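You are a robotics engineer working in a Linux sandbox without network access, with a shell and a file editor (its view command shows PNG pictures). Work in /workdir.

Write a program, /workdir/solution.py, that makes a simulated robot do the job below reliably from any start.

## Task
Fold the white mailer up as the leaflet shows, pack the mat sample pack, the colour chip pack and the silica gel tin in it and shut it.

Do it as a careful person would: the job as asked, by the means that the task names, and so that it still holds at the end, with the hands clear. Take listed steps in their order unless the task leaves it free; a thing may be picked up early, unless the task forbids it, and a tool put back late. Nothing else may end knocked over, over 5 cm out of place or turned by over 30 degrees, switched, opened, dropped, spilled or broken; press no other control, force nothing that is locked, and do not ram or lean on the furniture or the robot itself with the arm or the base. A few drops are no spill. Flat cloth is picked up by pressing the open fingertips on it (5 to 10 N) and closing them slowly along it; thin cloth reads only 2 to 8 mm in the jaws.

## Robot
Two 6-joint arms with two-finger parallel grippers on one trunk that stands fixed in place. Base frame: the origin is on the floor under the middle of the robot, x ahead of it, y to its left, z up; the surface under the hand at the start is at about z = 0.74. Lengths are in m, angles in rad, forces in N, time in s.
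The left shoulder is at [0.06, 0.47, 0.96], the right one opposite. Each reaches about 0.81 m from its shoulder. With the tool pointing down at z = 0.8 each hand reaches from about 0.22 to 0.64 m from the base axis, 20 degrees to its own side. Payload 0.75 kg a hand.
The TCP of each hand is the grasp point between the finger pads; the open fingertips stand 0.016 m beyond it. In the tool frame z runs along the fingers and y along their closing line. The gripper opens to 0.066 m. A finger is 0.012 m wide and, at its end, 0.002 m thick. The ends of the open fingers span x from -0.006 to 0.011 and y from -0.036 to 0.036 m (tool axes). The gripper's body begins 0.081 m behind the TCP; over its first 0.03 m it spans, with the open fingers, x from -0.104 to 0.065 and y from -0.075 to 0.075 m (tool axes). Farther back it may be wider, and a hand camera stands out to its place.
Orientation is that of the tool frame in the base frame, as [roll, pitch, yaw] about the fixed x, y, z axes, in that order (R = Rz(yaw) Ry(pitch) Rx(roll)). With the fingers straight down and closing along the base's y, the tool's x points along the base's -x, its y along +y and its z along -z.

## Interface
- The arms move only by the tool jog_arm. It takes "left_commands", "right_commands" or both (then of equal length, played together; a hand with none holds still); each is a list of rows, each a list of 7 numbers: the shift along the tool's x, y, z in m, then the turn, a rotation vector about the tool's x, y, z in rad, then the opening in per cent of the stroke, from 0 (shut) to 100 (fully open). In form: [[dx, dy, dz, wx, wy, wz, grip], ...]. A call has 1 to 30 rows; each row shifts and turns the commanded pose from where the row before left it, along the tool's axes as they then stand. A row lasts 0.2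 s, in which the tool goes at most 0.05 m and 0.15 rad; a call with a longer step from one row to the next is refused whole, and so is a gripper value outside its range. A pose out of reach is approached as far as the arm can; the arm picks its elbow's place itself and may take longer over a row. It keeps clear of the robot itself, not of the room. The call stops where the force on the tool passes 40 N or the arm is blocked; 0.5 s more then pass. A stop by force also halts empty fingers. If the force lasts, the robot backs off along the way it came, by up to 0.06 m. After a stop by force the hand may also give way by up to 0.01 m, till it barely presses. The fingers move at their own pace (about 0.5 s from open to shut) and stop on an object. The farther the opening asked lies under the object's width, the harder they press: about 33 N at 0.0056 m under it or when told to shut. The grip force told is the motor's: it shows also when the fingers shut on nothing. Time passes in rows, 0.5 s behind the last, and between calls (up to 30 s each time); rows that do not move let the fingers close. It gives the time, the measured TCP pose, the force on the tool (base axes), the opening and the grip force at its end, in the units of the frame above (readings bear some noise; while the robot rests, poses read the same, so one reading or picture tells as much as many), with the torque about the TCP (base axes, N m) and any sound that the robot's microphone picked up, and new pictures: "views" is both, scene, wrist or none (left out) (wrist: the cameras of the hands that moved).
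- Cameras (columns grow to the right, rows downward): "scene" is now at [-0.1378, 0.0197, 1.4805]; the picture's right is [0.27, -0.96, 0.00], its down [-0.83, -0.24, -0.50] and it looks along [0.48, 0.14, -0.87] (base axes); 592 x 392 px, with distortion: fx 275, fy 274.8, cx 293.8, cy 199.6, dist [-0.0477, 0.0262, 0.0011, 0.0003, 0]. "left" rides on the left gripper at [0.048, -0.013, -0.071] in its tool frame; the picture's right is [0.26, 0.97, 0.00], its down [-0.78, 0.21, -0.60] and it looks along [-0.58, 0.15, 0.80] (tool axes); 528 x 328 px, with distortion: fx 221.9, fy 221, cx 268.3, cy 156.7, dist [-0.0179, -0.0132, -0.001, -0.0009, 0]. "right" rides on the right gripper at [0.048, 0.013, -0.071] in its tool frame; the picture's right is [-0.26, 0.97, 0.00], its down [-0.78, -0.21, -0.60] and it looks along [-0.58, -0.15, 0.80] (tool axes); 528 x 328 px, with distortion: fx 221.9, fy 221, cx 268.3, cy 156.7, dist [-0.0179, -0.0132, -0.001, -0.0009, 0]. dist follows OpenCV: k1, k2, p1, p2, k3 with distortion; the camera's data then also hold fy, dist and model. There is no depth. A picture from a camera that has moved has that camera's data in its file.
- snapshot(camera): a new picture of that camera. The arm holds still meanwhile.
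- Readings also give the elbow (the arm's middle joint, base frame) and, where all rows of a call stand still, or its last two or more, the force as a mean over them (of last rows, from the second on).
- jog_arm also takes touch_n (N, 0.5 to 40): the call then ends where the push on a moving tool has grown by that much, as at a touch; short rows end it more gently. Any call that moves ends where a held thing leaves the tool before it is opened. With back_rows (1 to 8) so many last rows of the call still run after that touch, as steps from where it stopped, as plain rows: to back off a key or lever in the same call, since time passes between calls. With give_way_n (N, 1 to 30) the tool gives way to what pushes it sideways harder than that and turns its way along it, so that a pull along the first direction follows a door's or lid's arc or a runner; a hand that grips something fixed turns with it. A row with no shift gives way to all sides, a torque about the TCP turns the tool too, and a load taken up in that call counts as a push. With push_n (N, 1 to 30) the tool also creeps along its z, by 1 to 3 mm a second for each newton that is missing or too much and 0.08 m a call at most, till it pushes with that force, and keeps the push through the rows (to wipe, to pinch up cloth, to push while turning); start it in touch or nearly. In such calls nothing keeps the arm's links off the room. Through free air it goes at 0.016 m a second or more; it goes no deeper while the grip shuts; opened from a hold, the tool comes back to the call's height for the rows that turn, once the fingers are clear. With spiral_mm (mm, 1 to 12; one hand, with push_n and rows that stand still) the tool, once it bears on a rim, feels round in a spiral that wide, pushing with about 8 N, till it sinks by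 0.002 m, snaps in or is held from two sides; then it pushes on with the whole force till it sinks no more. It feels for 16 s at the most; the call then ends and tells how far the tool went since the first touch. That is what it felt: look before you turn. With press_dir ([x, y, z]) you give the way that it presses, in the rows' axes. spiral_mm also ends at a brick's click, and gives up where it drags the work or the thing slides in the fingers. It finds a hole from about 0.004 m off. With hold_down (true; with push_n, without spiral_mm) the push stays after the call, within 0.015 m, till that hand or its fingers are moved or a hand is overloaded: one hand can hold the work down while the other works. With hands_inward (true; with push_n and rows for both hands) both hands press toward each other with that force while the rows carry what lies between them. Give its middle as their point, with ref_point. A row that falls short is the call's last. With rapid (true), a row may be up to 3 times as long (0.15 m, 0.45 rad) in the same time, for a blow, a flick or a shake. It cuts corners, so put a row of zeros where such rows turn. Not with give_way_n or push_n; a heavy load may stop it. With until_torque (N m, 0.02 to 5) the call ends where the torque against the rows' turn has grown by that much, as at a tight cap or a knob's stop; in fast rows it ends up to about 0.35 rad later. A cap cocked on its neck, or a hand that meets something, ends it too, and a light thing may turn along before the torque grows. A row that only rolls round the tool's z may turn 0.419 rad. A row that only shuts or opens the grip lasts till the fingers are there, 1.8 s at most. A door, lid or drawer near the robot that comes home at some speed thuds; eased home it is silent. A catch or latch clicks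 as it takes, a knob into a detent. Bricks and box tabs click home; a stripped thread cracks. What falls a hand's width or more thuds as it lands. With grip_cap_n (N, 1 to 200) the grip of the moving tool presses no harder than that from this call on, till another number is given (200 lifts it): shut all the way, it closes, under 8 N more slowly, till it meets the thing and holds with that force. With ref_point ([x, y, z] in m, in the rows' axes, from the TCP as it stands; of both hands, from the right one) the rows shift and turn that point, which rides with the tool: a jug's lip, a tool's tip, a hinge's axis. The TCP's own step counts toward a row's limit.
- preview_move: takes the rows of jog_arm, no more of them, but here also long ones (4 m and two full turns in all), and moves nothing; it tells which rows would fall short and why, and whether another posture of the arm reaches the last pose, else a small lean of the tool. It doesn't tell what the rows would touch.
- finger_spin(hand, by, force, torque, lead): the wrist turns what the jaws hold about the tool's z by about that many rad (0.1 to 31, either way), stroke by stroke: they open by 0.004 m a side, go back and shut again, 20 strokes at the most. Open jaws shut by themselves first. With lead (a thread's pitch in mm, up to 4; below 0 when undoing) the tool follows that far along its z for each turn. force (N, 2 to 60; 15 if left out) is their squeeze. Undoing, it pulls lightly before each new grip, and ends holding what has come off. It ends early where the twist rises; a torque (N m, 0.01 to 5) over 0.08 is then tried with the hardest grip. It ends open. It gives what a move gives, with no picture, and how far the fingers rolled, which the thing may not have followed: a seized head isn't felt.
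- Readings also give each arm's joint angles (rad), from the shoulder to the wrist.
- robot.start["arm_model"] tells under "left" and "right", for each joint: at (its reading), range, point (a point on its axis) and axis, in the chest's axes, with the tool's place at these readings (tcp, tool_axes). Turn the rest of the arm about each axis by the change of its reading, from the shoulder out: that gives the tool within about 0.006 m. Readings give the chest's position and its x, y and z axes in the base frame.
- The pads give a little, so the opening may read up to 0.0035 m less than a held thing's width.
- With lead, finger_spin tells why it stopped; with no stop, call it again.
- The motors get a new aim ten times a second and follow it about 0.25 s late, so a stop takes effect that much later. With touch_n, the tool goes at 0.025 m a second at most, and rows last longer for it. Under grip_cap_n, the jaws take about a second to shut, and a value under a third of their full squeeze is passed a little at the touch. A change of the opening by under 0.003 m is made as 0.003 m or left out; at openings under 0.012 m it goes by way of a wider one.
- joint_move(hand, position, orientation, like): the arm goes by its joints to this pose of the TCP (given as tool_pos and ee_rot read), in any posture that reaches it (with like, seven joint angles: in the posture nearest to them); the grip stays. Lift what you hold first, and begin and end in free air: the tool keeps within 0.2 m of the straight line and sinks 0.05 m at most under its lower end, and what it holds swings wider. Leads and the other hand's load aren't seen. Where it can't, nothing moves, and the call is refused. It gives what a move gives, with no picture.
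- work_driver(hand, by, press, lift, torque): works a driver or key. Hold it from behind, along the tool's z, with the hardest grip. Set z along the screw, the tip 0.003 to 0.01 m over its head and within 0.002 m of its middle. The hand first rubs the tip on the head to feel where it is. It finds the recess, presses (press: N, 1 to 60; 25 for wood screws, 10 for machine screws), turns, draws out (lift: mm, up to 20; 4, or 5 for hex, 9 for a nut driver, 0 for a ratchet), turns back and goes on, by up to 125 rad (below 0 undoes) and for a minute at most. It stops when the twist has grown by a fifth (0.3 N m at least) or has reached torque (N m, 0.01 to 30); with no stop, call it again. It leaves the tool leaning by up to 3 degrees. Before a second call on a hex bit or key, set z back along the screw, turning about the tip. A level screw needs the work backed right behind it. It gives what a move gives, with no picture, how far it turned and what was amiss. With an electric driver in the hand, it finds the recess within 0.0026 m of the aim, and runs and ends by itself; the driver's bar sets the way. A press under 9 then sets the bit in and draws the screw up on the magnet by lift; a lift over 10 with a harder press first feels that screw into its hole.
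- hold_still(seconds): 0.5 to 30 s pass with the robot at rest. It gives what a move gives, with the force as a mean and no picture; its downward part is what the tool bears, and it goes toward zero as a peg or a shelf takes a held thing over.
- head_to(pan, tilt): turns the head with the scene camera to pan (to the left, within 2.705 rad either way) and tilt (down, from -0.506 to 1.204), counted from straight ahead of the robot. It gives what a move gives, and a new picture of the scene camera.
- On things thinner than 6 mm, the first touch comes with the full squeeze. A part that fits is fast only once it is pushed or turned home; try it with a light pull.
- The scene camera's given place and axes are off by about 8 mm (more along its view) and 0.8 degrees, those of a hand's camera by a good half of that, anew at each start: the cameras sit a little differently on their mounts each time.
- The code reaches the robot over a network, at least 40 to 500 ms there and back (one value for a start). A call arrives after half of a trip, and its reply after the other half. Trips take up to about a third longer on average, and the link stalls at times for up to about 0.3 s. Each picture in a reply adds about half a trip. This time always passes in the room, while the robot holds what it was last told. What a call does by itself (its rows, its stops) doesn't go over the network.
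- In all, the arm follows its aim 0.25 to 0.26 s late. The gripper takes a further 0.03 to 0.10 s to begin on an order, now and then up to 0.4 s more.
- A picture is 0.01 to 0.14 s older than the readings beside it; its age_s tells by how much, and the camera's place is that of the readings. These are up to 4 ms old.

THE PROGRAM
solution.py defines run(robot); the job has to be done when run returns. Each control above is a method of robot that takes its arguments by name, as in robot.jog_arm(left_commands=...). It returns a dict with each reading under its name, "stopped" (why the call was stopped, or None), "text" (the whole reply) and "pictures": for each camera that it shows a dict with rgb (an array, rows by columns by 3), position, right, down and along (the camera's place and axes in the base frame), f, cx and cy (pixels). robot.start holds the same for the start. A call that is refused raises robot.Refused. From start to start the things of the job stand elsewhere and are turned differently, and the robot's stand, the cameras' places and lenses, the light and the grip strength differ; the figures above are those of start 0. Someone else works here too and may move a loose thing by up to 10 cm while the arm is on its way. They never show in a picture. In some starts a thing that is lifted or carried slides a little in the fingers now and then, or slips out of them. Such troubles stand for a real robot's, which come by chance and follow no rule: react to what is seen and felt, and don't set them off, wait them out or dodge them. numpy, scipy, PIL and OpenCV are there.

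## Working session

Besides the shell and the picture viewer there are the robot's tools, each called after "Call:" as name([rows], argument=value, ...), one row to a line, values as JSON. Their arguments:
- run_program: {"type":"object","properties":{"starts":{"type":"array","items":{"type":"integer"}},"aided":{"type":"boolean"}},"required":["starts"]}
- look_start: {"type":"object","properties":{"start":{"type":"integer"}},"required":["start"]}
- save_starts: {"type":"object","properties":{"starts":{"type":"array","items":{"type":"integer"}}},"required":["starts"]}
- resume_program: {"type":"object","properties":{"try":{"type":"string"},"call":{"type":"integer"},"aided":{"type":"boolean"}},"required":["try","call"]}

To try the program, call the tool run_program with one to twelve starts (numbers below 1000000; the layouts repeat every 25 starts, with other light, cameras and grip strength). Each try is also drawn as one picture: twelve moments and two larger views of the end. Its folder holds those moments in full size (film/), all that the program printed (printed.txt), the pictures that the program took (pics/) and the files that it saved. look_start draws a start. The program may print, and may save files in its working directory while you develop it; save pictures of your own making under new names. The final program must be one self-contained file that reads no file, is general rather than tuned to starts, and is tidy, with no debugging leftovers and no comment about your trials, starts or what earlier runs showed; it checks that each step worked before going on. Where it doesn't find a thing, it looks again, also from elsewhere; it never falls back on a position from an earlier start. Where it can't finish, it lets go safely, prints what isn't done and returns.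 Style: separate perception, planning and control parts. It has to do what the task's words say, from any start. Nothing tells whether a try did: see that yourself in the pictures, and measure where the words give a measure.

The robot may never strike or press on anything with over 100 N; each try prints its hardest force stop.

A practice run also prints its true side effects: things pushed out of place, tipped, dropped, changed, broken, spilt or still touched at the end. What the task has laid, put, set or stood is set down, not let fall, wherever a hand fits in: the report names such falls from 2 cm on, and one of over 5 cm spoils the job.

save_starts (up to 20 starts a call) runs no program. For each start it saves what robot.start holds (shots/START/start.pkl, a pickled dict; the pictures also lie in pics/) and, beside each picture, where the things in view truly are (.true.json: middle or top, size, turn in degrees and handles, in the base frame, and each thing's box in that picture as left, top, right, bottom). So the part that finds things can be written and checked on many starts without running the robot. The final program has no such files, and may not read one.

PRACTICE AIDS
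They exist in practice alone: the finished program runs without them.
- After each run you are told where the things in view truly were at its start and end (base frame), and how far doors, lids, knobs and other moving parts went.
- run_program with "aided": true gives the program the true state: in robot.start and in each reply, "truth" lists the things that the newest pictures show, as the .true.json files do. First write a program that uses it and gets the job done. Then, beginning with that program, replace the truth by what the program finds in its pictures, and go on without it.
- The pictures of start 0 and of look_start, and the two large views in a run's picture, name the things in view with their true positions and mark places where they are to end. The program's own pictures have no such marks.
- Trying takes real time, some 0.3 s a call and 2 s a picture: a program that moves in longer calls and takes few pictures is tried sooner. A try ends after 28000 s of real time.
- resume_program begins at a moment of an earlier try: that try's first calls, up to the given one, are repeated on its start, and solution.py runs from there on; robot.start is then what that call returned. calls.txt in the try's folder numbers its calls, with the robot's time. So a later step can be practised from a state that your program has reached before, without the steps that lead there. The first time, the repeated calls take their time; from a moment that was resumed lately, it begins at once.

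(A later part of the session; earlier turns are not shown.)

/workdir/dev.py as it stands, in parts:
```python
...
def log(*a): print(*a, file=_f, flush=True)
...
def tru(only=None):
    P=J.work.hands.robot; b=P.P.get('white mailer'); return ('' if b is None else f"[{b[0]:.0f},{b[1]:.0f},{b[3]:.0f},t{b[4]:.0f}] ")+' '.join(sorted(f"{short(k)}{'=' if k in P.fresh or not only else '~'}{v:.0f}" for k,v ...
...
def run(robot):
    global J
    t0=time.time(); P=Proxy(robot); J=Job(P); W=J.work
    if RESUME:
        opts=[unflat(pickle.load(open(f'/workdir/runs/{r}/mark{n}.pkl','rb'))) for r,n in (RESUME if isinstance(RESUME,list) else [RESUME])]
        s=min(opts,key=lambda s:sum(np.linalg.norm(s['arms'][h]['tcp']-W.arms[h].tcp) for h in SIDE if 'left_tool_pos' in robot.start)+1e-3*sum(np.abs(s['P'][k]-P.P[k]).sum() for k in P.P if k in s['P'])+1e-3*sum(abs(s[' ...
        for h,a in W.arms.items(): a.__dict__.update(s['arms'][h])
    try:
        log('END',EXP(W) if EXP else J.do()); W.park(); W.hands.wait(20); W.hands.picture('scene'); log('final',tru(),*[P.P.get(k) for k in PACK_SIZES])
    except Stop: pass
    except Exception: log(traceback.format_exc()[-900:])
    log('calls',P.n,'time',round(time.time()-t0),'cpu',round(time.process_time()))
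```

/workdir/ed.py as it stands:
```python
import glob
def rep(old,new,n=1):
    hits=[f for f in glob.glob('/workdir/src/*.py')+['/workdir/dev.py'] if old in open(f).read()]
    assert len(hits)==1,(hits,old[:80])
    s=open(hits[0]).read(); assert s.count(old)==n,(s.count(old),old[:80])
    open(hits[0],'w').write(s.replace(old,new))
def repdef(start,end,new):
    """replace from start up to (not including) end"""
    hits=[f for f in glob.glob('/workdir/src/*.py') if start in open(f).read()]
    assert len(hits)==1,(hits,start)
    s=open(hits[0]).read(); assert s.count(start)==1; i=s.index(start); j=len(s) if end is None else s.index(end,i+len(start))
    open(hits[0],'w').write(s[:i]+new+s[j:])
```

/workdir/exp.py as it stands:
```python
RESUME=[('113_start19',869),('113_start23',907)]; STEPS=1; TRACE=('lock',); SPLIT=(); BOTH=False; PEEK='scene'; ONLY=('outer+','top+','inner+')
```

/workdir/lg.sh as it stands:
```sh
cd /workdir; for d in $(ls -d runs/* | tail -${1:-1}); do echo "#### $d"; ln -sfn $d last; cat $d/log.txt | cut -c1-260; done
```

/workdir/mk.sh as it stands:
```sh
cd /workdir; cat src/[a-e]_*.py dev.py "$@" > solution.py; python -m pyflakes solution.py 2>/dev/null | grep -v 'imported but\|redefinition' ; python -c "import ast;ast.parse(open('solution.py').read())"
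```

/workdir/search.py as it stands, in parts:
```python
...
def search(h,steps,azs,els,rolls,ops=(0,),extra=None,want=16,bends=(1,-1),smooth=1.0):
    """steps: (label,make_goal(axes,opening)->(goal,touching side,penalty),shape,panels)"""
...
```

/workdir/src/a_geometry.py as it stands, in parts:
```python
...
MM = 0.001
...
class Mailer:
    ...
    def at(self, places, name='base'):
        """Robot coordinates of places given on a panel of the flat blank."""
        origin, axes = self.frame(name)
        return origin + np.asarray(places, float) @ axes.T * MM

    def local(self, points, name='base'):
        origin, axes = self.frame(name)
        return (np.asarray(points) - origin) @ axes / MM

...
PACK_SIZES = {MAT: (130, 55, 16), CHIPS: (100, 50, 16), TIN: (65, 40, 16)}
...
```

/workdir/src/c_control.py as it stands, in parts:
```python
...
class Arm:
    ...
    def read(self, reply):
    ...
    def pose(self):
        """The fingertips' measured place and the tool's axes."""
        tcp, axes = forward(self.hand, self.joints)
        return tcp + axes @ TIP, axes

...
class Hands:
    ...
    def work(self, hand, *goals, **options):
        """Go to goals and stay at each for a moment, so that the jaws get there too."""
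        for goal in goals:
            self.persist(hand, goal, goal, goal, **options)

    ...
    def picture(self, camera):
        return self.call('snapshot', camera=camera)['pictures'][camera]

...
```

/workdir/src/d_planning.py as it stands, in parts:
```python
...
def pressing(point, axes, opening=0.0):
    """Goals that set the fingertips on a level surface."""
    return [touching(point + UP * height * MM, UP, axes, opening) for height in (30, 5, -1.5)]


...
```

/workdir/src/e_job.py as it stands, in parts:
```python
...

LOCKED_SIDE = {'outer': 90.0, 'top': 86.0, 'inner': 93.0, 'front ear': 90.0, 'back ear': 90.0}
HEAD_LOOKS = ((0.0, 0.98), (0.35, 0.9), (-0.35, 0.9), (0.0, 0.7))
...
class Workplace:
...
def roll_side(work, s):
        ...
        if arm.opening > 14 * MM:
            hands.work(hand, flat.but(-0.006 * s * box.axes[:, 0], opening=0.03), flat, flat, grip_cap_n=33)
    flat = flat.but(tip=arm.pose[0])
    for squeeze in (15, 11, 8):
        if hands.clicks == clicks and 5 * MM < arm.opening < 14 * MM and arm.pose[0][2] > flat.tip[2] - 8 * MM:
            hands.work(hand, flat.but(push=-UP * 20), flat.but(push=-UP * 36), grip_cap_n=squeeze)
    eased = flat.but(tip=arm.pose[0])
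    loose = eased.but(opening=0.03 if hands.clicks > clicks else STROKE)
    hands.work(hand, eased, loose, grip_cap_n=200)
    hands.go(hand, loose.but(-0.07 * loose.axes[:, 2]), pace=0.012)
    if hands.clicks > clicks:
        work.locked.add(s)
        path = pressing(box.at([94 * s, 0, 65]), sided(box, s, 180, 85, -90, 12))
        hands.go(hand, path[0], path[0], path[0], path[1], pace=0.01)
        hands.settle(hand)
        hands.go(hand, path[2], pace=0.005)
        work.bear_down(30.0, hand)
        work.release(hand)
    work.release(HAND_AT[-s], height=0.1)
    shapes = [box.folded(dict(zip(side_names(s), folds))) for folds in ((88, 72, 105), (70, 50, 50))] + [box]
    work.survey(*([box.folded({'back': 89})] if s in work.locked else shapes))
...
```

Call:
resume_program(try="113_start19", call=869, aided=true)

```text
start 19: the program ran to its end; ended at 1699 s after 64 calls; force stops 0; side effects: none; picture: runs/115_start19/film.png
truly, at the start (base frame, m): white mailer middle [0.326, 0.087, 0.741], turned -80.0 degrees; mat sample pack middle [0.456, -0.218, 0.748], turned 65.0 degrees; white mailer inside top [0.33, 0.088, 0.743], turned -80.0 degrees; colour chip pack middle [0.255, 0.383, 0.748], turned -162.0 degrees; silica gel tin middle [0.454, 0.344, 0.748], turned 165.0 degrees; white mailer right outer wall middle [0.349, -0.04, 0.741], turned to -0.0 degrees (shut 90.0, open 0.0); white mailer right back ear middle [0.427, -0.014, 0.741], turned to 0.0 degrees (shut 90.0, open 0.0); white mailer right wall top middle [0.355, -0.073, 0.741], turned to 0.0 degrees (shut 90.0, open 0.0); white mailer right front ear middle [0.267, -0.044, 0.741], turned to -0.0 degrees (shut 90.0, open 0.0); white mailer back wall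 middle [0.408, 0.102, 0.741], turned to -0.0 degrees (shut 90.0, open 0.0); white mailer right inner wall middle [0.361, -0.106, 0.741], turned to 0.0 degrees (shut 90.0, open 0.0); white mailer front wall middle [0.244, 0.072, 0.741], turned to 0.0 degrees (shut 90.0, open 0.0); white mailer right lid wing middle [0.508, 0.01, 0.741], turned to 0.0 degrees (shut 90.0, open 0.0); white mailer lid middle [0.488, 0.117, 0.741], turned to -0.0 degrees (shut 90.0, open 0.0); white mailer left inner wall middle [0.29, 0.28, 0.741], turned to 0.0 degrees (shut 90.0, open 0.0); white mailer left wall top middle [0.296, 0.247, 0.741], turned to 0.0 degrees (shut 90.0, open 0.0)
truly, at the end (base frame, m): white mailer middle [0.423, 0.005, 0.741], turned -89.0 degrees; mat sample pack middle [0.434, -0.372, 0.748], turned -180.0 degrees; white mailer inside top [0.427, 0.005, 0.743], turned -89.0 degrees; colour chip pack middle [0.255, 0.383, 0.748], turned -162.0 degrees; silica gel tin middle [0.454, 0.344, 0.748], turned 165.0 degrees; white mailer left wall top middle [0.421, 0.1, 0.803], turned to 82.0 degrees (shut 90.0, open 0.0); white mailer right wall top middle [0.424, -0.09, 0.803], turned to 80.6 degrees (shut 90.0, open 0.0); white mailer left front ear middle [0.391, 0.1, 0.771], turned to 89.5 degrees (shut 90.0, open 0.0); white mailer right front ear middle [0.394, -0.09, 0.771], turned to 89.5 degrees (shut 90.0, open 0.0); white mailer front wall middle [0.37, 0.004, 0.772], turned to 89.1 degrees (shut 90.0, open 0.0); white mailer left inner wall middle [0.421, 0.097, 0.773], turned to 97.2 degrees (shut 90.0, open 0.0); white mailer right inner wall middle [0.424, -0.086, 0.774], turned to 98.6 degrees (shut 90.0, open 0.0); white mailer left outer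 wall middle [0.421, 0.104, 0.772], turned to 89.6 degrees (shut 90.0, open 0.0); white mailer right outer wall middle [0.424, -0.093, 0.772], turned to 89.6 degrees (shut 90.0, open 0.0); white mailer right lid wing middle [0.506, -0.103, 0.845], turned to 5.5 degrees (shut 90.0, open 0.0); white mailer left lid wing middle [0.504, 0.116, 0.844], turned to 0.1 degrees (shut 90.0, open 0.0)
truly, parts that move: white mailer right outer wall turns from 90 (shut) to 0 (open) degrees: -0 at the start, -0 to 90.4 on the way, 89.6 at the end; white mailer right back ear turns from 90 (shut) to 0 (open) degrees: 0 at the start, 0 to 90.2 on the way, 89.5 at the end; white mailer right wall top turns from 90 (shut) to 0 (open) degrees: 0 at the start, 0 to 98.8 on the way, 80.6 at the end; white mailer right front ear turns from 90 (shut) to 0 (open) degrees: -0 at the start, -0 to 90.2 on the way, 89.5 at the end; white mailer back wall turns from 90 (shut) to 0 (open) degrees: -0 at the start, -0 to 89 on the way, 89 at the end; white mailer right inner wall turns from 90 (shut) to 0 (open) degrees: 0 at the start, 0 to 110.1 on the way, 98.6 at the end; white mailer front wall turns from 90 (shut) to 0 (open) degrees: 0 at the start, 0 to 89.1 on the way, 89.1 at the end; white mailer right lid wing turns from 90 (shut) to 0 (open) degrees: 0 at the start, 0 to 5.5 on the way, 5.5 at the end
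```

```bash
cd /workdir; sh lg.sh 1 | tail -n +33
```

```text
    . 905 roll_side:2234 r e[-2 1 2] F[3 -4 3] o27.0 g1.4 [420,1,-89,t0] i+=51 o+=90 t+=99
    . 906 roll_side:2234 r e[-2 1 4] F[2 -2 4] o26.6 g0.5 [420,1,-89,t0] i+=55 o+=90 t+=99
    . 907 roll_side:2237 l e[0 0 0] F[0 -1 1] o66.1 g0.7 [420,1,-89,t0] i+=55 o+=90 t+=99
    . 908 roll_side:2240 r e[-1 0 3] F[3 -3 3] o30.0 g1.0 [420,0,-89,t0] i+=59 o+=89 t+=98
    . 909 roll_side:2240 r e[-3 1 5] F[-4 2 1] o13.3 g12.6 [421,4,-89,t0] i+=105 o+=90 t+=69
    . 910 roll_side:2240 r e[-3 1 5] F[-3 3 -1] o8.7 g14.8 [422,5,-89,t0] i+=110 o+=90 t+=70
    . 911 roll_side:2244 r e[1 0 -1] F[4 -3 17] o8.7 g15.3 [421,4,-89,t0] i+=106 o+=90 t+=74
   ! 912 heard: click, click
    . 912 roll_side:2244 r e[1 -1 -4] F[-3 3 22] o8.7 g15.4 [421,4,-89,t0] i+=100 o+=90 t+=80
    . 913 roll_side:2247 r e[-2 1 0] F[-1 1 -2] o8.7 g15.5 [423,5,-89,t0] i+=100 o+=90 t+=81
    . 914 roll_side:2247 r e[-2 2 1] F[-1 1 -3] o29.6 g0.0 [423,6,-89,t0] i+=99 o+=90 t+=81
    . 915 roll_side:2248 r e[0 0 -1] F[-1 1 -2] o29.6 g0.1 [423,6,-89,t0] i+=99 o+=90 t+=81
    . 916 roll_side:2252 r e[-1 0 1] F[0 0 2] o0.0 g15.8 [423,6,-89,t0] 
    . 917 roll_side:2253 r e[-1 0 0] F[-1 0 1] o0.0 g15.6 [423,6,-89,t0] 
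    . 918 roll_side:2253 r e[1 0 -1] F[-1 1 2] o0.0 g15.5 [423,6,-89,t0] 
    . 919 roll_side:2253 r e[1 -1 -2] F[2 -2 0] o0.0 g16.0 [423,6,-89,t0] 
    . 920 roll_side:2254 r e[1 0 2] F[1 -1 2] o0.0 g15.8 [423,6,-89,t0] 
    . 921 roll_side:2255 r e[2 -2 -4] F[-1 2 4] o0.0 g15.8 [423,6,-89,t0] 
    . 922 roll_side:2255 r e[0 0 -1] F[-2 2 26] o0.0 g15.9 [423,5,-89,t0] 
    . 923 release:1676 r e[0 0 0] F[-1 0 -3] o0.0 g15.9 [423,5,-89,t0] 
    . 924 release:1676 l e[-1 0 1] F[0 0 -3] o65.7 g0.1 [423,5,-89,t0] 
    . 930 look_from:1701 r e[1 -1 -1] F[-3 5 0] o66.1 g0.0 [423,5,-89,t0] 
869 lock right side wall 50s:  [423,5,-89,t0] B=89 F=89 lid=-34 w+=6 | d(-3,1,-0) w+:0 i+:93 607/960
stop before pack the mat sample pack 933
calls 933 time 50 cpu 3
```

```bash
cd /workdir; python - <<'E'
from ed import *
rep("""    hands.work(hand, eased, loose, grip_cap_n=200)
""","""    hands.work(hand, eased, grip_cap_n=200)
    inner_edge = box.local(arm.pose[0])[0] - 2.5 * s
    hands.work(hand, loose)
""")
rep("path = pressing(box.at([94 * s, 0, 65]), sided","path = pressing(box.at([inner_edge, 0, 65]), sided")
E
cat >> exp.py <<'E'
PEEK=None
_bd=Workplace.bear_down
def bd(s,*a,**k):
    _bd(s,*a,**k)
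    if a[0]==30: s.hands.picture('scene'); log('pressed',tru(ONLY),[s.hands.robot.F[k] for k in ('top+','top-')])
Workplace.bear_down=bd
E
sh mk.sh exp.py
```

```text
(no output)
```

Call:
resume_program(try="113_start19", call=869, aided=true)

```text
start 19: the program ran to its end; ended at 1700 s after 65 calls; force stops 0; side effects: none; picture: runs/116_start19/film.png
truly, at the start (base frame, m): white mailer middle [0.326, 0.087, 0.741], turned -80.0 degrees; mat sample pack middle [0.456, -0.218, 0.748], turned 65.0 degrees; white mailer inside top [0.33, 0.088, 0.743], turned -80.0 degrees; colour chip pack middle [0.255, 0.383, 0.748], turned -162.0 degrees; silica gel tin middle [0.454, 0.344, 0.748], turned 165.0 degrees; white mailer right outer wall middle [0.349, -0.04, 0.741], turned to -0.0 degrees (shut 90.0, open 0.0); white mailer right back ear middle [0.427, -0.014, 0.741], turned to 0.0 degrees (shut 90.0, open 0.0); white mailer right wall top middle [0.355, -0.073, 0.741], turned to 0.0 degrees (shut 90.0, open 0.0); white mailer right front ear middle [0.267, -0.044, 0.741], turned to -0.0 degrees (shut 90.0, open 0.0); white mailer back wall middle [0.408, 0.102, 0.741], turned to -0.0 degrees (shut 90.0, open 0.0); white mailer right inner wall middle [0.361, -0.106, 0.741], turned to 0.0 degrees (shut 90.0, open 0.0); white mailer front wall middle [0.244, 0.072, 0.741], turned to 0.0 degrees (shut 90.0, open 0.0); white mailer right lid wing middle [0.508, 0.01, 0.741], turned to 0.0 degrees (shut 90.0, open 0.0); white mailer lid middle [0.488, 0.117, 0.741], turned to -0.0 degrees (shut 90.0, open 0.0); white mailer left inner wall middle [0.29, 0.28, 0.741], turned to 0.0 degrees (shut 90.0, open 0.0); white mailer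 left wall top middle [0.296, 0.247, 0.741], turned to 0.0 degrees (shut 90.0, open 0.0)
truly, at the end (base frame, m): white mailer middle [0.422, 0.004, 0.742], turned -90.0 degrees; mat sample pack middle [0.434, -0.372, 0.748], turned -180.0 degrees; white mailer inside top [0.426, 0.004, 0.743], turned -90.0 degrees; colour chip pack middle [0.255, 0.383, 0.748], turned -162.0 degrees; silica gel tin middle [0.454, 0.344, 0.748], turned 165.0 degrees; white mailer right wall top middle [0.423, -0.091, 0.802], turned to 94.9 degrees (shut 90.0, open 0.0); white mailer left wall top middle [0.422, 0.099, 0.803], turned to 82.0 degrees (shut 90.0, open 0.0); white mailer right front ear middle [0.393, -0.091, 0.771], turned to 89.5 degrees (shut 90.0, open 0.0); white mailer left front ear middle [0.392, 0.099, 0.771], turned to 89.5 degrees (shut 90.0, open 0.0); white mailer front wall middle [0.369, 0.004, 0.772], turned to 89.2 degrees (shut 90.0, open 0.0); white mailer right outer wall middle [0.423, -0.095, 0.772], turned to 89.6 degrees (shut 90.0, open 0.0); white mailer left inner wall middle [0.422, 0.095, 0.773], turned to 97.3 degrees (shut 90.0, open 0.0); white mailer right inner wall middle [0.423, -0.088, 0.772], turned to 85.5 degrees (shut 90.0, open 0.0); white mailer left outer wall middle [0.422, 0.103, 0.772], turned to 89.6 degrees (shut 90.0, open 0.0); white mailer right lid wing middle [0.504, -0.105, 0.846], turned to 5.5 degrees (shut 90.0, open 0.0); white mailer left lid wing middle [0.504, 0.114, 0.844], turned to 0.1 degrees (shut 90.0, open 0.0)
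truly, parts that move: white mailer right outer wall turns from 90 (shut) to 0 (open) degrees: -0 at the start, -0 to 90.4 on the way, 89.6 at the end; white mailer right back ear turns from 90 (shut) to 0 (open) degrees: 0 at the start, 0 to 90.2 on the way, 89.5 at the end; white mailer right wall top turns from 90 (shut) to 0 (open) degrees: 0 at the start, 0 to 99.1 on the way, 94.9 at the end; white mailer right front ear turns from 90 (shut) to 0 (open) degrees: -0 at the start, -0 to 90.2 on the way, 89.5 at the end; white mailer back wall turns from 90 (shut) to 0 (open) degrees: -0 at the start, -0 to 89.1 on the way, 89.1 at the end; white mailer right inner wall turns from 90 (shut) to 0 (open) degrees: 0 at the start, 0 to 110.5 on the way, 85.5 at the end; white mailer front wall turns from 90 (shut) to 0 (open) degrees: 0 at the start, 0 to 89.2 on the way, 89.2 at the end; white mailer right lid wing turns from 90 (shut) to 0 (open) degrees: 0 at the start, 0 to 5.5 on the way, 5.5 at the end
```

```bash
cd /workdir; sh lg.sh 1 | tail -n +35
```

```text
    . 906 roll_side:2234 r e[-3 -1 4] F[2 -2 2] o29.3 g0.7 [420,1,-89,t0] i+=52 o+=90 t+=99
    . 907 roll_side:2237 l e[-1 0 1] F[1 0 0] o65.7 g0.0 [420,0,-89,t0] i+=53 o+=90 t+=99
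    . 908 roll_side:2240 r e[1 2 3] F[4 -3 2] o30.4 g0.8 [421,-2,-89,t0] i+=58 o+=90 t+=99
    . 909 roll_side:2240 r e[-3 1 5] F[-4 2 1] o16.3 g15.2 [422,2,-89,t0] i+=99 o+=90 t+=72
    . 910 roll_side:2240 r e[-2 1 5] F[-3 3 -1] o8.7 g20.1 [422,5,-90,t0] i+=110 o+=90 t+=70
    . 911 roll_side:2244 r e[1 0 0] F[1 -1 13] o8.7 g20.0 [422,4,-90,t0] i+=110 o+=90 t+=70
   ! 912 heard: click, click
    . 912 roll_side:2244 r e[1 0 -2] F[-1 2 26] o8.7 g20.1 [422,4,-90,t0] i+=100 o+=90 t+=80
    . 913 roll_side:2247 r e[-1 1 1] F[-1 1 -2] o8.7 g19.5 [422,4,-89,t0] i+=100 o+=90 t+=80
    . 914 roll_side:2249 r e[-1 2 2] F[-3 1 -2] o29.6 g0.3 [423,5,-89,t0] i+=99 o+=90 t+=80
    . 915 roll_side:2250 r e[2 -1 -3] F[0 0 -3] o29.6 g0.1 [423,5,-89,t0] i+=99 o+=90 t+=80
    . 916 roll_side:2254 r e[1 2 1] F[-2 0 2] o0.0 g15.9 [423,5,-89,t0] 
    . 917 roll_side:2255 r e[2 0 -1] F[-1 1 1] o0.0 g16.3 [423,5,-89,t0] 
    . 918 roll_side:2255 r e[2 0 -1] F[3 -2 1] o0.0 g15.3 [423,5,-89,t0] 
    . 919 roll_side:2255 r e[0 0 -1] F[0 -1 1] o0.0 g16.3 [423,5,-89,t0] 
    . 920 roll_side:2256 r e[-1 0 3] F[0 0 2] o0.0 g16.3 [423,5,-89,t0] 
    . 921 bd:2644 r e[1 -1 -2] F[0 1 5] o0.0 g15.6 [422,4,-89,t0] 
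    . 922 bd:2644 r e[-1 0 -2] F[0 2 24] o0.0 g15.5 [422,4,-90,t0] 
pressed [422,4,-90,t0]  [94.9, 82.0]
    . 924 release:1676 r e[-3 0 -1] F[0 0 -3] o0.0 g16.4 [422,4,-90,t0] 
    . 925 release:1676 l e[1 0 -1] F[1 0 -2] o65.7 g0.1 [422,4,-90,t0] 
    . 931 look_from:1701 r e[0 -1 -1] F[-4 3 -1] o66.1 g0.1 [422,4,-90,t0] 
869 lock right side wall 56s:  [422,4,-90,t0] B=89 F=89 lid=-34 w+=6 | d(-2,2,0) w+:0 i+:93 583/964
stop before pack the mat sample pack 934
calls 934 time 56 cpu 3
```

```bash
cd /workdir; python - <<'E'
from ed import *
rep("'top': 86.0, 'inner': 93.0","'top': 91.0, 'inner': 89.0")
s=open('dev.py').read()
s=s.replace("log('final',tru(),*[P.P.get(k) for k in PACK_SIZES])","log('final',tru(),'tops',*[round(P.F.get(k,0)) for k in ('top+','top-')],*[np.r_[W.box.local(P.P[k][:3]*MM),P.P[k][4]].round().astype(int) for k in PACK_SIZES if k in P.P])")
open('dev.py','w').write(s)
E
cat > s2.sh <<'E'
# anomalies of the last N runs
cd /workdir; for d in $(ls -d runs/* | tail -${1:-1}); do python - $d <<'P'
import sys,re,collections
L=open(sys.argv[1]+'/log.txt').read().split('\n'); C=collections.defaultdict(list); out=[]
for l in L:
    m=re.match(r'(\d+) (.*?) \d+s:',l)
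    if m:
        w=m.group(2).replace(' sample pack','').replace('colour chip pack','chips').replace('silica gel ','').replace(' wall','').replace('right','R').replace('left','L').replace(' to its place','').replace('calibrate arms','cal').replace(' inner','').replace(' mailer','')
        C[w].append(m.group(1))
    elif l.startswith('   TROUBLE'): out.append(re.sub(r'a move ended early: stopped|the commanded pose[a-z ]*|\(the readings[a-z ]*|the force on the tool passed its limit at |[lr] e\[.*g[\d.None]+ ','',l)[10:200])
    elif l.startswith('   MOVED'):
        if 'white' not in l and not re.search(r'7[5-9]\d\. ',l): out.append(re.sub(r'\s+',' ',l)[:90])
    elif l.startswith(('END None','calls','   ! ','   inbox','    .')) or not l: pass
    else: out.append(l[:230])
N={'raise front':2,'raise back':2,'squares':2,'slide':3}
print('##',sys.argv[1][5:],'; '.join(f"{k} {','.join(v)}" for k,v in C.items() if len(v)>N.get(k,1) and k!='find again')); print('\n'.join(out))
P
done
E
cat > exp.py <<'E'
MAXFAIL=6
E
sh mk.sh exp.py
```

```text
(no output)
```

Call:
run_program(starts=[51,53,57,58,59,61,62,63,65,67,70,72], aided=true)

```text
start 51: the program ran to its end; ended at 2500 s after 1198 calls; force stops 0; side effects: none; picture: runs/117_start51/film.png
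truly, at the start (base frame, m): white mailer middle [0.471, 0.023, 0.741], turned 69.0 degrees; mat sample pack middle [0.342, -0.341, 0.748], turned -159.0 degrees; white mailer inside top [0.467, 0.024, 0.743], turned 69.0 degrees; colour chip pack middle [0.38, 0.337, 0.748], turned 89.0 degrees; silica gel tin middle [0.606, 0.306, 0.748], turned -153.0 degrees; white mailer left wall top middle [0.413, -0.129, 0.741], turned to 0.0 degrees (shut 90.0, open 0.0); white mailer left outer wall middle [0.425, -0.098, 0.741], turned to -0.0 degrees (shut 90.0, open 0.0); white mailer left inner wall middle [0.402, -0.16, 0.741], turned to 0.0 degrees (shut 90.0, open 0.0); white mailer left back ear middle [0.353, -0.058, 0.741], turned to 0.0 degrees (shut 90.0, open 0.0); white mailer left front ear middle [0.506, -0.116, 0.741], turned to -0.0 degrees (shut 90.0, open 0.0); white mailer left lid wing middle [0.278, -0.021, 0.741], turned to 0.0 degrees (shut 90.0, open 0.0); white mailer back wall middle [0.393, 0.052, 0.741], turned to -0.0 degrees (shut 90.0, open 0.0); white mailer front wall middle [0.548, -0.006, 0.741], turned to 0.0 degrees (shut 90.0, open 0.0); white mailer right lid wing middle [0.356, 0.184, 0.741], turned to 0.0 degrees (shut 90.0, open 0.0); white mailer lid middle [0.317, 0.081, 0.741], turned to -0.0 degrees (shut 90.0, open 0.0); white mailer right back ear middle [0.437, 0.162, 0.741], turned to 0.0 degrees (shut 90.0, open 0.0)
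truly, at the end (base frame, m): white mailer right wall top middle [0.435, -0.106, 0.802], turned to 92.1 degrees (shut 90.0, open 0.0); white mailer right outer wall middle [0.435, -0.109, 0.772], turned to 89.6 degrees (shut 90.0, open 0.0); white mailer left wall top middle [0.422, 0.084, 0.803], turned to 85.4 degrees (shut 90.0, open 0.0); white mailer right inner wall middle [0.434, -0.102, 0.772], turned to 87.2 degrees (shut 90.0, open 0.0); white mailer left outer wall middle [0.422, 0.088, 0.772], turned to 89.6 degrees (shut 90.0, open 0.0); white mailer left inner wall middle [0.423, 0.08, 0.773], turned to 94.0 degrees (shut 90.0, open 0.0); white mailer left lid wing middle [0.424, 0.077, 0.778], turned to 89.0 degrees (shut 90.0, open 0.0)
truly, parts that move: white mailer left wall top turns from 90 (shut) to 0 (open) degrees: 0 at the start, -0.7 to 98 on the way, 85.4 at the end; white mailer left outer wall turns from 90 (shut) to 0 (open) degrees: -0 at the start, -0.2 to 90.7 on the way, 89.6 at the end; white mailer left inner wall turns from 90 (shut) to 0 (open) degrees: 0 at the start, 0 to 109.6 on the way, 94 at the end; white mailer left back ear turns from 90 (shut) to 0 (open) degrees: 0 at the start, -27.9 to 138.5 on the way, 89.5 at the end; white mailer left front ear turns from 90 (shut) to 0 (open) degrees: -0 at the start, -25 to 137.1 on the way, 89.5 at the end; white mailer left lid wing turns from 90 (shut) to 0 (open) degrees: 0 at the start, 0 to 96.6 on the way, 89 at the end; white mailer back wall turns from 90 (shut) to 0 (open) degrees: -0 at the start, -0.4 to 148.2 on the way, 91.2 at the end; white mailer front wall turns from 90 (shut) to 0 (open) degrees: 0 at the start, 0 to 145.4 on the way, 89.2 at the end

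start 53: the program ran to its end; ended at 2099 s after 1161 calls; force stops 0; side effects: none; picture: runs/117_start53/film.png
truly, at the start (base frame, m): white mailer middle [0.395, 0.149, 0.741], turned 96.0 degrees; mat sample pack middle [0.427, -0.337, 0.748], turned 158.0 degrees; white mailer inside top [0.391, 0.149, 0.743], turned 96.0 degrees; colour chip pack middle [0.317, 0.409, 0.748], turned -133.0 degrees; silica gel tin middle [0.507, 0.401, 0.748], turned 135.0 degrees; white mailer left back ear middle [0.326, 0.023, 0.741], turned to 0.0 degrees (shut 90.0, open 0.0); white mailer left lid wing middle [0.243, 0.023, 0.741], turned to 0.0 degrees (shut 90.0, open 0.0); white mailer left wall top middle [0.412, -0.013, 0.741], turned to 0.0 degrees (shut 90.0, open 0.0); white mailer left inner wall middle [0.415, -0.046, 0.741], turned to 0.0 degrees (shut 90.0, open 0.0); white mailer left outer wall middle [0.408, 0.021, 0.741], turned to -0.0 degrees (shut 90.0, open 0.0); white mailer right wall top middle [0.378, 0.311, 0.741], turned to 0.0 degrees (shut 90.0, open 0.0); white mailer right inner wall middle [0.375, 0.344, 0.741], turned to 0.0 degrees (shut 90.0, open 0.0); white mailer right outer wall middle [0.382, 0.278, 0.741], turned to -0.0 degrees (shut 90.0, open 0.0); white mailer right back ear middle [0.302, 0.258, 0.741], turned to 0.0 degrees (shut 90.0, open 0.0); white mailer lid middle [0.231, 0.132, 0.741], turned to -0.0 degrees (shut 90.0, open 0.0); white mailer back wall middle [0.312, 0.141, 0.741], turned to -0.0 degrees (shut 90.0, open 0.0)
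truly, at the end (base frame, m): white mailer left wall top middle [0.412, 0.102, 0.803], turned to 80.1 degrees (shut 90.0, open 0.0); white mailer left outer wall middle [0.412, 0.105, 0.772], turned to 89.6 degrees (shut 90.0, open 0.0); white mailer right wall top middle [0.425, -0.088, 0.802], turned to 91.6 degrees (shut 90.0, open 0.0); white mailer left inner wall middle [0.412, 0.098, 0.774], turned to 99.2 degrees (shut 90.0, open 0.0); white mailer left lid wing middle [0.414, 0.094, 0.778], turned to 89.0 degrees (shut 90.0, open 0.0); white mailer right inner wall middle [0.425, -0.084, 0.772], turned to 87.8 degrees (shut 90.0, open 0.0)
truly, parts that move: white mailer left back ear turns from 90 (shut) to 0 (open) degrees: 0 at the start, -27.8 to 137.9 on the way, 89.5 at the end; white mailer left lid wing turns from 90 (shut) to 0 (open) degrees: 0 at the start, -0.4 to 96.1 on the way, 89 at the end; white mailer left wall top turns from 90 (shut) to 0 (open) degrees: 0 at the start, 0 to 88.8 on the way, 80.1 at the end; white mailer left inner wall turns from 90 (shut) to 0 (open) degrees: 0 at the start, 0 to 111.6 on the way, 99.2 at the end; white mailer left outer wall turns from 90 (shut) to 0 (open) degrees: -0 at the start, -0.2 to 90.7 on the way, 89.6 at the end; white mailer right wall top turns from 90 (shut) to 0 (open) degrees: 0 at the start, 0 to 98.5 on the way, 91.6 at the end; white mailer right inner wall turns from 90 (shut) to 0 (open) degrees: 0 at the start, 0 to 111 on the way, 87.8 at the end; white mailer right outer wall turns from 90 (shut) to 0 (open) degrees: -0 at the start, -0.2 to 90.4 on the way, 89.5 at the end

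start 57: the program ran to its end; ended at 2124 s after 1113 calls; force stops 0; side effects: none; picture: runs/117_start57/film.png
truly, at the start (base frame, m): white mailer middle [0.354, 0.041, 0.741], turned -92.0 degrees; mat sample pack middle [0.621, -0.254, 0.748], turned 118.0 degrees; white mailer inside top [0.358, 0.041, 0.743], turned -92.0 degrees; colour chip pack middle [0.417, 0.331, 0.748], turned -97.0 degrees; silica gel tin middle [0.554, 0.305, 0.748], turned -56.0 degrees; white mailer right front ear middle [0.269, -0.075, 0.741], turned to -0.0 degrees (shut 90.0, open 0.0); white mailer right outer wall middle [0.351, -0.088, 0.741], turned to -0.0 degrees (shut 90.0, open 0.0); white mailer front wall middle [0.272, 0.043, 0.741], turned to -0.0 degrees (shut 90.0, open 0.0); white mailer right wall top middle [0.35, -0.122, 0.741], turned to 0.0 degrees (shut 90.0, open 0.0); white mailer right inner wall middle [0.349, -0.155, 0.741], turned to 0.0 degrees (shut 90.0, open 0.0); white mailer right back ear middle [0.433, -0.079, 0.741], turned to 0.0 degrees (shut 90.0, open 0.0); white mailer back wall middle [0.438, 0.038, 0.741], turned to -0.0 degrees (shut 90.0, open 0.0); white mailer left wall top middle [0.359, 0.204, 0.741], turned to 0.0 degrees (shut 90.0, open 0.0); white mailer left outer wall middle [0.358, 0.17, 0.741], turned to -0.0 degrees (shut 90.0, open 0.0); white mailer left inner wall middle [0.36, 0.237, 0.741], turned to 0.0 degrees (shut 90.0, open 0.0); white mailer left back ear middle [0.439, 0.156, 0.741], turned to 0.0 degrees (shut 90.0, open 0.0)
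truly, at the end (base frame, m): white mailer right wall top middle [0.43, -0.093, 0.802], turned to 92.6 degrees (shut 90.0, open 0.0); white mailer left wall top middle [0.43, 0.098, 0.803], turned to 85.4 degrees (shut 90.0, open 0.0); white mailer left front ear middle [0.401, 0.098, 0.771], turned to 89.4 degrees (shut 90.0, open 0.0); white mailer right outer wall middle [0.43, -0.096, 0.772], turned to 89.6 degrees (shut 90.0, open 0.0); white mailer right inner wall middle [0.43, -0.089, 0.772], turned to 86.7 degrees (shut 90.0, open 0.0); white mailer left outer wall middle [0.43, 0.101, 0.772], turned to 89.6 degrees (shut 90.0, open 0.0); white mailer left inner wall middle [0.43, 0.094, 0.773], turned to 93.9 degrees (shut 90.0, open 0.0); white mailer left lid wing middle [0.432, 0.09, 0.778], turned to 89.0 degrees (shut 90.0, open 0.0)
truly, parts that move: white mailer right front ear turns from 90 (shut) to 0 (open) degrees: -0 at the start, -27.3 to 138 on the way, 89.5 at the end; white mailer right outer wall turns from 90 (shut) to 0 (open) degrees: -0 at the start, -0.1 to 90.5 on the way, 89.6 at the end; white mailer front wall turns from 90 (shut) to 0 (open) degrees: -0 at the start, -0 to 146.2 on the way, 89.2 at the end; white mailer right wall top turns from 90 (shut) to 0 (open) degrees: 0 at the start, -0.2 to 99.1 on the way, 92.6 at the end; white mailer right inner wall turns from 90 (shut) to 0 (open) degrees: 0 at the start, 0 to 106.2 on the way, 86.7 at the end; white mailer right back ear turns from 90 (shut) to 0 (open) degrees: 0 at the start, -29.6 to 138.1 on the way, 89.5 at the end; white mailer back wall turns from 90 (shut) to 0 (open) degrees: -0 at the start, -0.4 to 148.6 on the way, 91.1 at the end; white mailer left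 wall top turns from 90 (shut) to 0 (open) degrees: 0 at the start, -0.1 to 95.8 on the way, 85.4 at the end
Could not set aside the mat sample pack: the mat sample pack cannot be gripped where it lies.

start 58: the program ran to its end; ended at 2199 s after 1101 calls; force stops 0; side effects: none; picture: runs/117_start58/film.png
truly, at the start (base frame, m): white mailer middle [0.353, 0.098, 0.741], turned -87.0 degrees; mat sample pack middle [0.463, -0.273, 0.748], turned 69.0 degrees; white mailer inside top [0.357, 0.098, 0.743], turned -87.0 degrees; colour chip pack middle [0.42, 0.376, 0.748], turned -178.0 degrees; silica gel tin middle [0.547, 0.313, 0.748], turned -76.0 degrees; white mailer right wall top middle [0.361, -0.065, 0.741], turned to 0.0 degrees (shut 90.0, open 0.0); white mailer right outer wall middle [0.359, -0.031, 0.741], turned to -0.0 degrees (shut 90.0, open 0.0); white mailer right inner wall middle [0.362, -0.098, 0.741], turned to 0.0 degrees (shut 90.0, open 0.0); white mailer left outer wall middle [0.347, 0.227, 0.741], turned to -0.0 degrees (shut 90.0, open 0.0); white mailer left wall top middle [0.346, 0.26, 0.741], turned to 0.0 degrees (shut 90.0, open 0.0); white mailer right front ear middle [0.277, -0.024, 0.741], turned to -0.0 degrees (shut 90.0, open 0.0); white mailer left inner wall middle [0.344, 0.294, 0.741], turned to 0.0 degrees (shut 90.0, open 0.0); white mailer right back ear middle [0.44, -0.016, 0.741], turned to 0.0 degrees (shut 90.0, open 0.0); white mailer left front ear middle [0.266, 0.212, 0.741], turned to -0.0 degrees (shut 90.0, open 0.0); white mailer left back ear middle [0.429, 0.219, 0.741], turned to 0.0 degrees (shut 90.0, open 0.0); white mailer front wall middle [0.27,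 0.094, 0.741], turned to -0.0 degrees (shut 90.0, open 0.0)
truly, at the end (base frame, m): white mailer right wall top middle [0.418, -0.106, 0.802], turned to 90.5 degrees (shut 90.0, open 0.0); white mailer right outer wall middle [0.418, -0.11, 0.772], turned to 89.5 degrees (shut 90.0, open 0.0); white mailer right inner wall middle [0.418, -0.103, 0.772], turned to 88.8 degrees (shut 90.0, open 0.0); white mailer left wall top middle [0.418, 0.084, 0.803], turned to 86.2 degrees (shut 90.0, open 0.0); white mailer left front ear middle [0.389, 0.084, 0.771], turned to 89.4 degrees (shut 90.0, open 0.0); white mailer left outer wall middle [0.419, 0.087, 0.772], turned to 89.6 degrees (shut 90.0, open 0.0); white mailer left inner wall middle [0.418, 0.08, 0.773], turned to 93.1 degrees (shut 90.0, open 0.0); white mailer left lid wing middle [0.42, 0.076, 0.778], turned to 88.9 degrees (shut 90.0, open 0.0)
truly, parts that move: white mailer right wall top turns from 90 (shut) to 0 (open) degrees: 0 at the start, -0.4 to 98.4 on the way, 90.5 at the end; white mailer right outer wall turns from 90 (shut) to 0 (open) degrees: -0 at the start, -0.1 to 90.4 on the way, 89.5 at the end; white mailer right inner wall turns from 90 (shut) to 0 (open) degrees: 0 at the start, 0 to 106.9 on the way, 88.8 at the end; white mailer left outer wall turns from 90 (shut) to 0 (open) degrees: -0 at the start, -0.2 to 90.9 on the way, 89.6 at the end; white mailer left wall top turns from 90 (shut) to 0 (open) degrees: 0 at the start, 0 to 97.7 on the way, 86.2 at the end; white mailer right front ear turns from 90 (shut) to 0 (open) degrees: -0 at the start, -25.1 to 137.5 on the way, 89.4 at the end; white mailer left inner wall turns from 90 (shut) to 0 (open) degrees: 0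 at the start, 0 to 111.9 on the way, 93.1 at the end; white mailer right back ear turns from 90 (shut) to 0 (open) degrees: 0 at the start, -29.8 to 141.1 on the way, 89.5 at the end

start 59: the program ran to its end; ended at 2286 s after 1190 calls; force stops 0; side effects: none; picture: runs/117_start59/film.png
truly, at the start (base frame, m): white mailer middle [0.319, -0.071, 0.741], turned -99.0 degrees; mat sample pack middle [0.496, -0.332, 0.748], turned 89.0 degrees; white mailer inside top [0.323, -0.071, 0.743], turned -99.0 degrees; colour chip pack middle [0.458, 0.301, 0.748], turned 87.0 degrees; silica gel tin middle [0.563, 0.183, 0.748], turned 127.0 degrees; white mailer back wall middle [0.401, -0.084, 0.741], turned to -0.0 degrees (shut 90.0, open 0.0); white mailer right outer wall middle [0.298, -0.198, 0.741], turned to -0.0 degrees (shut 90.0, open 0.0); white mailer right back ear middle [0.38, -0.2, 0.741], turned to 0.0 degrees (shut 90.0, open 0.0); white mailer front wall middle [0.237, -0.057, 0.741], turned to -0.0 degrees (shut 90.0, open 0.0); white mailer right wall top middle [0.292, -0.231, 0.741], turned to 0.0 degrees (shut 90.0, open 0.0); white mailer right front ear middle [0.219, -0.174, 0.741], turned to -0.0 degrees (shut 90.0, open 0.0); white mailer lid middle [0.481, -0.097, 0.741], turned to -0.0 degrees (shut 90.0, open 0.0); white mailer right inner wall middle [0.287, -0.264, 0.741], turned to 0.0 degrees (shut 90.0, open 0.0); white mailer right lid wing middle [0.464, -0.205, 0.741], turned to 0.0 degrees (shut 90.0, open 0.0); white mailer left back ear middle [0.419, 0.032, 0.741], turned to 0.0 degrees (shut 90.0, open 0.0); white mailer left outer wall middle [0.34, 0.057, 0.741], turned to -0.0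 degrees (shut 90.0, open 0.0)
truly, at the end (base frame, m): white mailer right wall top middle [0.436, -0.101, 0.803], turned to 89.8 degrees (shut 90.0, open 0.0); white mailer left wall top middle [0.426, 0.089, 0.803], turned to 88.0 degrees (shut 90.0, open 0.0); white mailer left front ear middle [0.396, 0.087, 0.771], turned to 89.4 degrees (shut 90.0, open 0.0); white mailer right inner wall middle [0.436, -0.098, 0.773], turned to 89.6 degrees (shut 90.0, open 0.0); white mailer left outer wall middle [0.426, 0.092, 0.772], turned to 89.5 degrees (shut 90.0, open 0.0); white mailer left lid wing middle [0.428, 0.081, 0.778], turned to 88.9 degrees (shut 90.0, open 0.0)
truly, parts that move: white mailer back wall turns from 90 (shut) to 0 (open) degrees: -0 at the start, -0.3 to 148.4 on the way, 91.2 at the end; white mailer right outer wall turns from 90 (shut) to 0 (open) degrees: -0 at the start, -0.1 to 90.4 on the way, 89.5 at the end; white mailer right back ear turns from 90 (shut) to 0 (open) degrees: 0 at the start, -28.9 to 142.9 on the way, 89.5 at the end; white mailer front wall turns from 90 (shut) to 0 (open) degrees: -0 at the start, -0 to 144 on the way, 89.2 at the end; white mailer right wall top turns from 90 (shut) to 0 (open) degrees: 0 at the start, -0.2 to 98.5 on the way, 89.8 at the end; white mailer right front ear turns from 90 (shut) to 0 (open) degrees: -0 at the start, -21.3 to 135.3 on the way, 89.4 at the end; white mailer lid turns from 90 (shut) to 0 (open) degrees: -0 at the start, -62.3 to 91.4 on the way, 91.4 at the end; white mailer right inner wall turns from 90 (shut) to 0 (open) degrees: 0 at the start, 0 to 110.1 on the way, 89.6 at the end
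Could not shut the lid: a move ended early: stopped in row 1 (right hand): the held thing left the tool; the commanded pose is now the measured one.

start 61: the program ran to its end; ended at 2078 s after 1136 calls; force stops 0; side effects: none; picture: runs/117_start61/film.png
truly, at the start (base frame, m): white mailer middle [0.343, 0.028, 0.741], turned -139.0 degrees; mat sample pack middle [0.356, -0.311, 0.748], turned 77.0 degrees; white mailer inside top [0.345, 0.025, 0.743], turned -139.0 degrees; colour chip pack middle [0.338, 0.248, 0.748], turned 172.0 degrees; silica gel tin middle [0.543, 0.305, 0.748], turned -175.0 degrees; white mailer right back ear middle [0.306, -0.111, 0.741], turned to 0.0 degrees (shut 90.0, open 0.0); white mailer right lid wing middle [0.367, -0.168, 0.741], turned to 0.0 degrees (shut 90.0, open 0.0); white mailer back wall middle [0.397, -0.035, 0.741], turned to -0.0 degrees (shut 90.0, open 0.0); white mailer right outer wall middle [0.245, -0.056, 0.741], turned to -0.0 degrees (shut 90.0, open 0.0); white mailer right wall top middle [0.219, -0.078, 0.741], turned to 0.0 degrees (shut 90.0, open 0.0); white mailer lid middle [0.45, -0.097, 0.741], turned to -0.0 degrees (shut 90.0, open 0.0); white mailer right inner wall middle [0.194, -0.1, 0.741], turned to 0.0 degrees (shut 90.0, open 0.0); white mailer tuck flap middle [0.501, -0.156, 0.741], turned to -0.0 degrees (shut 90.0, open 0.0); white mailer right front ear middle [0.2, 0.013, 0.741], turned to -0.0 degrees (shut 90.0, open 0.0); white mailer left front ear middle [0.379, 0.167, 0.741], turned to -0.0 degrees (shut 90.0, open 0.0); white mailer front wall middle [0.289, 0.091, 0.741], turned to 0.0 degrees (shut 90.0, open 0.0)
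truly, at the end (base frame, m): white mailer middle [0.415, -0.017, 0.741], turned -90.0 degrees; mat sample pack middle [0.417, -0.019, 0.751], turned 90.0 degrees; white mailer inside top [0.419, -0.017, 0.743], turned -90.0 degrees; colour chip pack middle [0.42, -0.022, 0.767], turned -90.0 degrees; silica gel tin middle [0.418, -0.023, 0.783], turned -89.0 degrees; white mailer tuck flap middle [0.465, -0.017, 0.931], turned to -0.0 degrees (shut 90.0, open 0.0); white mailer left lid wing middle [0.466, 0.093, 0.854], turned to 0.1 degrees (shut 90.0, open 0.0); white mailer right lid wing middle [0.464, -0.126, 0.854], turned to 5.6 degrees (shut 90.0, open 0.0); white mailer left wall top middle [0.415, 0.079, 0.803], turned to 88.9 degrees (shut 90.0, open 0.0); white mailer right wall top middle [0.415, -0.112, 0.802], turned to 93.6 degrees (shut 90.0, open 0.0); white mailer left front ear middle [0.385, 0.078, 0.771], turned to 89.4 degrees (shut 90.0, open 0.0); white mailer lid middle [0.466, -0.017, 0.853], turned to 0.0 degrees (shut 90.0, open 0.0); white mailer front wall middle [0.362, -0.017, 0.772], turned to 89.4 degrees (shut 90.0, open 0.0); white mailer left inner wall middle [0.415, 0.075, 0.773], turned to 90.4 degrees (shut 90.0, open 0.0); white mailer left outer wall middle [0.415, 0.082, 0.772], turned to 89.5 degrees (shut 90.0, open 0.0); white mailer right outer wall middle [0.415, -0.115, 0.772], turned to 89.6 degrees (shut 90.0, open 0.0)
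truly, parts that move: white mailer right back ear turns from 90 (shut) to 0 (open) degrees: 0 at the start, -35.2 to 136.8 on the way, 89.5 at the end; white mailer right lid wing turns from 90 (shut) to 0 (open) degrees: 0 at the start, 0 to 20.5 on the way, 5.6 at the end; white mailer back wall turns from 90 (shut) to 0 (open) degrees: -0 at the start, -0.5 to 149.9 on the way, 90.9 at the end; white mailer right outer wall turns from 90 (shut) to 0 (open) degrees: -0 at the start, -0.1 to 90.4 on the way, 89.6 at the end; white mailer right wall top turns from 90 (shut) to 0 (open) degrees: 0 at the start, -0.2 to 98.4 on the way, 93.6 at the end; white mailer lid turns from 90 (shut) to 0 (open) degrees: -0 at the start, -62.1 to 14.8 on the way, 0 at the end; white mailer right inner wall turns from 90 (shut) to 0 (open) degrees: 0 at the start, 0 to 108.8 on the way, 85.7 at the end; white mailer tuck flap turns from 90 (shut) to 0 (open) degrees: -0 at the start, -0 to -0 on the way, -0 at the end
Could not set the lid upright: the mailer cannot be made out.
Could not find the mailer again: the mailer cannot be made out.

start 62: the program ran to its end; ended at 2170 s after 1197 calls; force stops 0; side effects: none; picture: runs/117_start62/film.png
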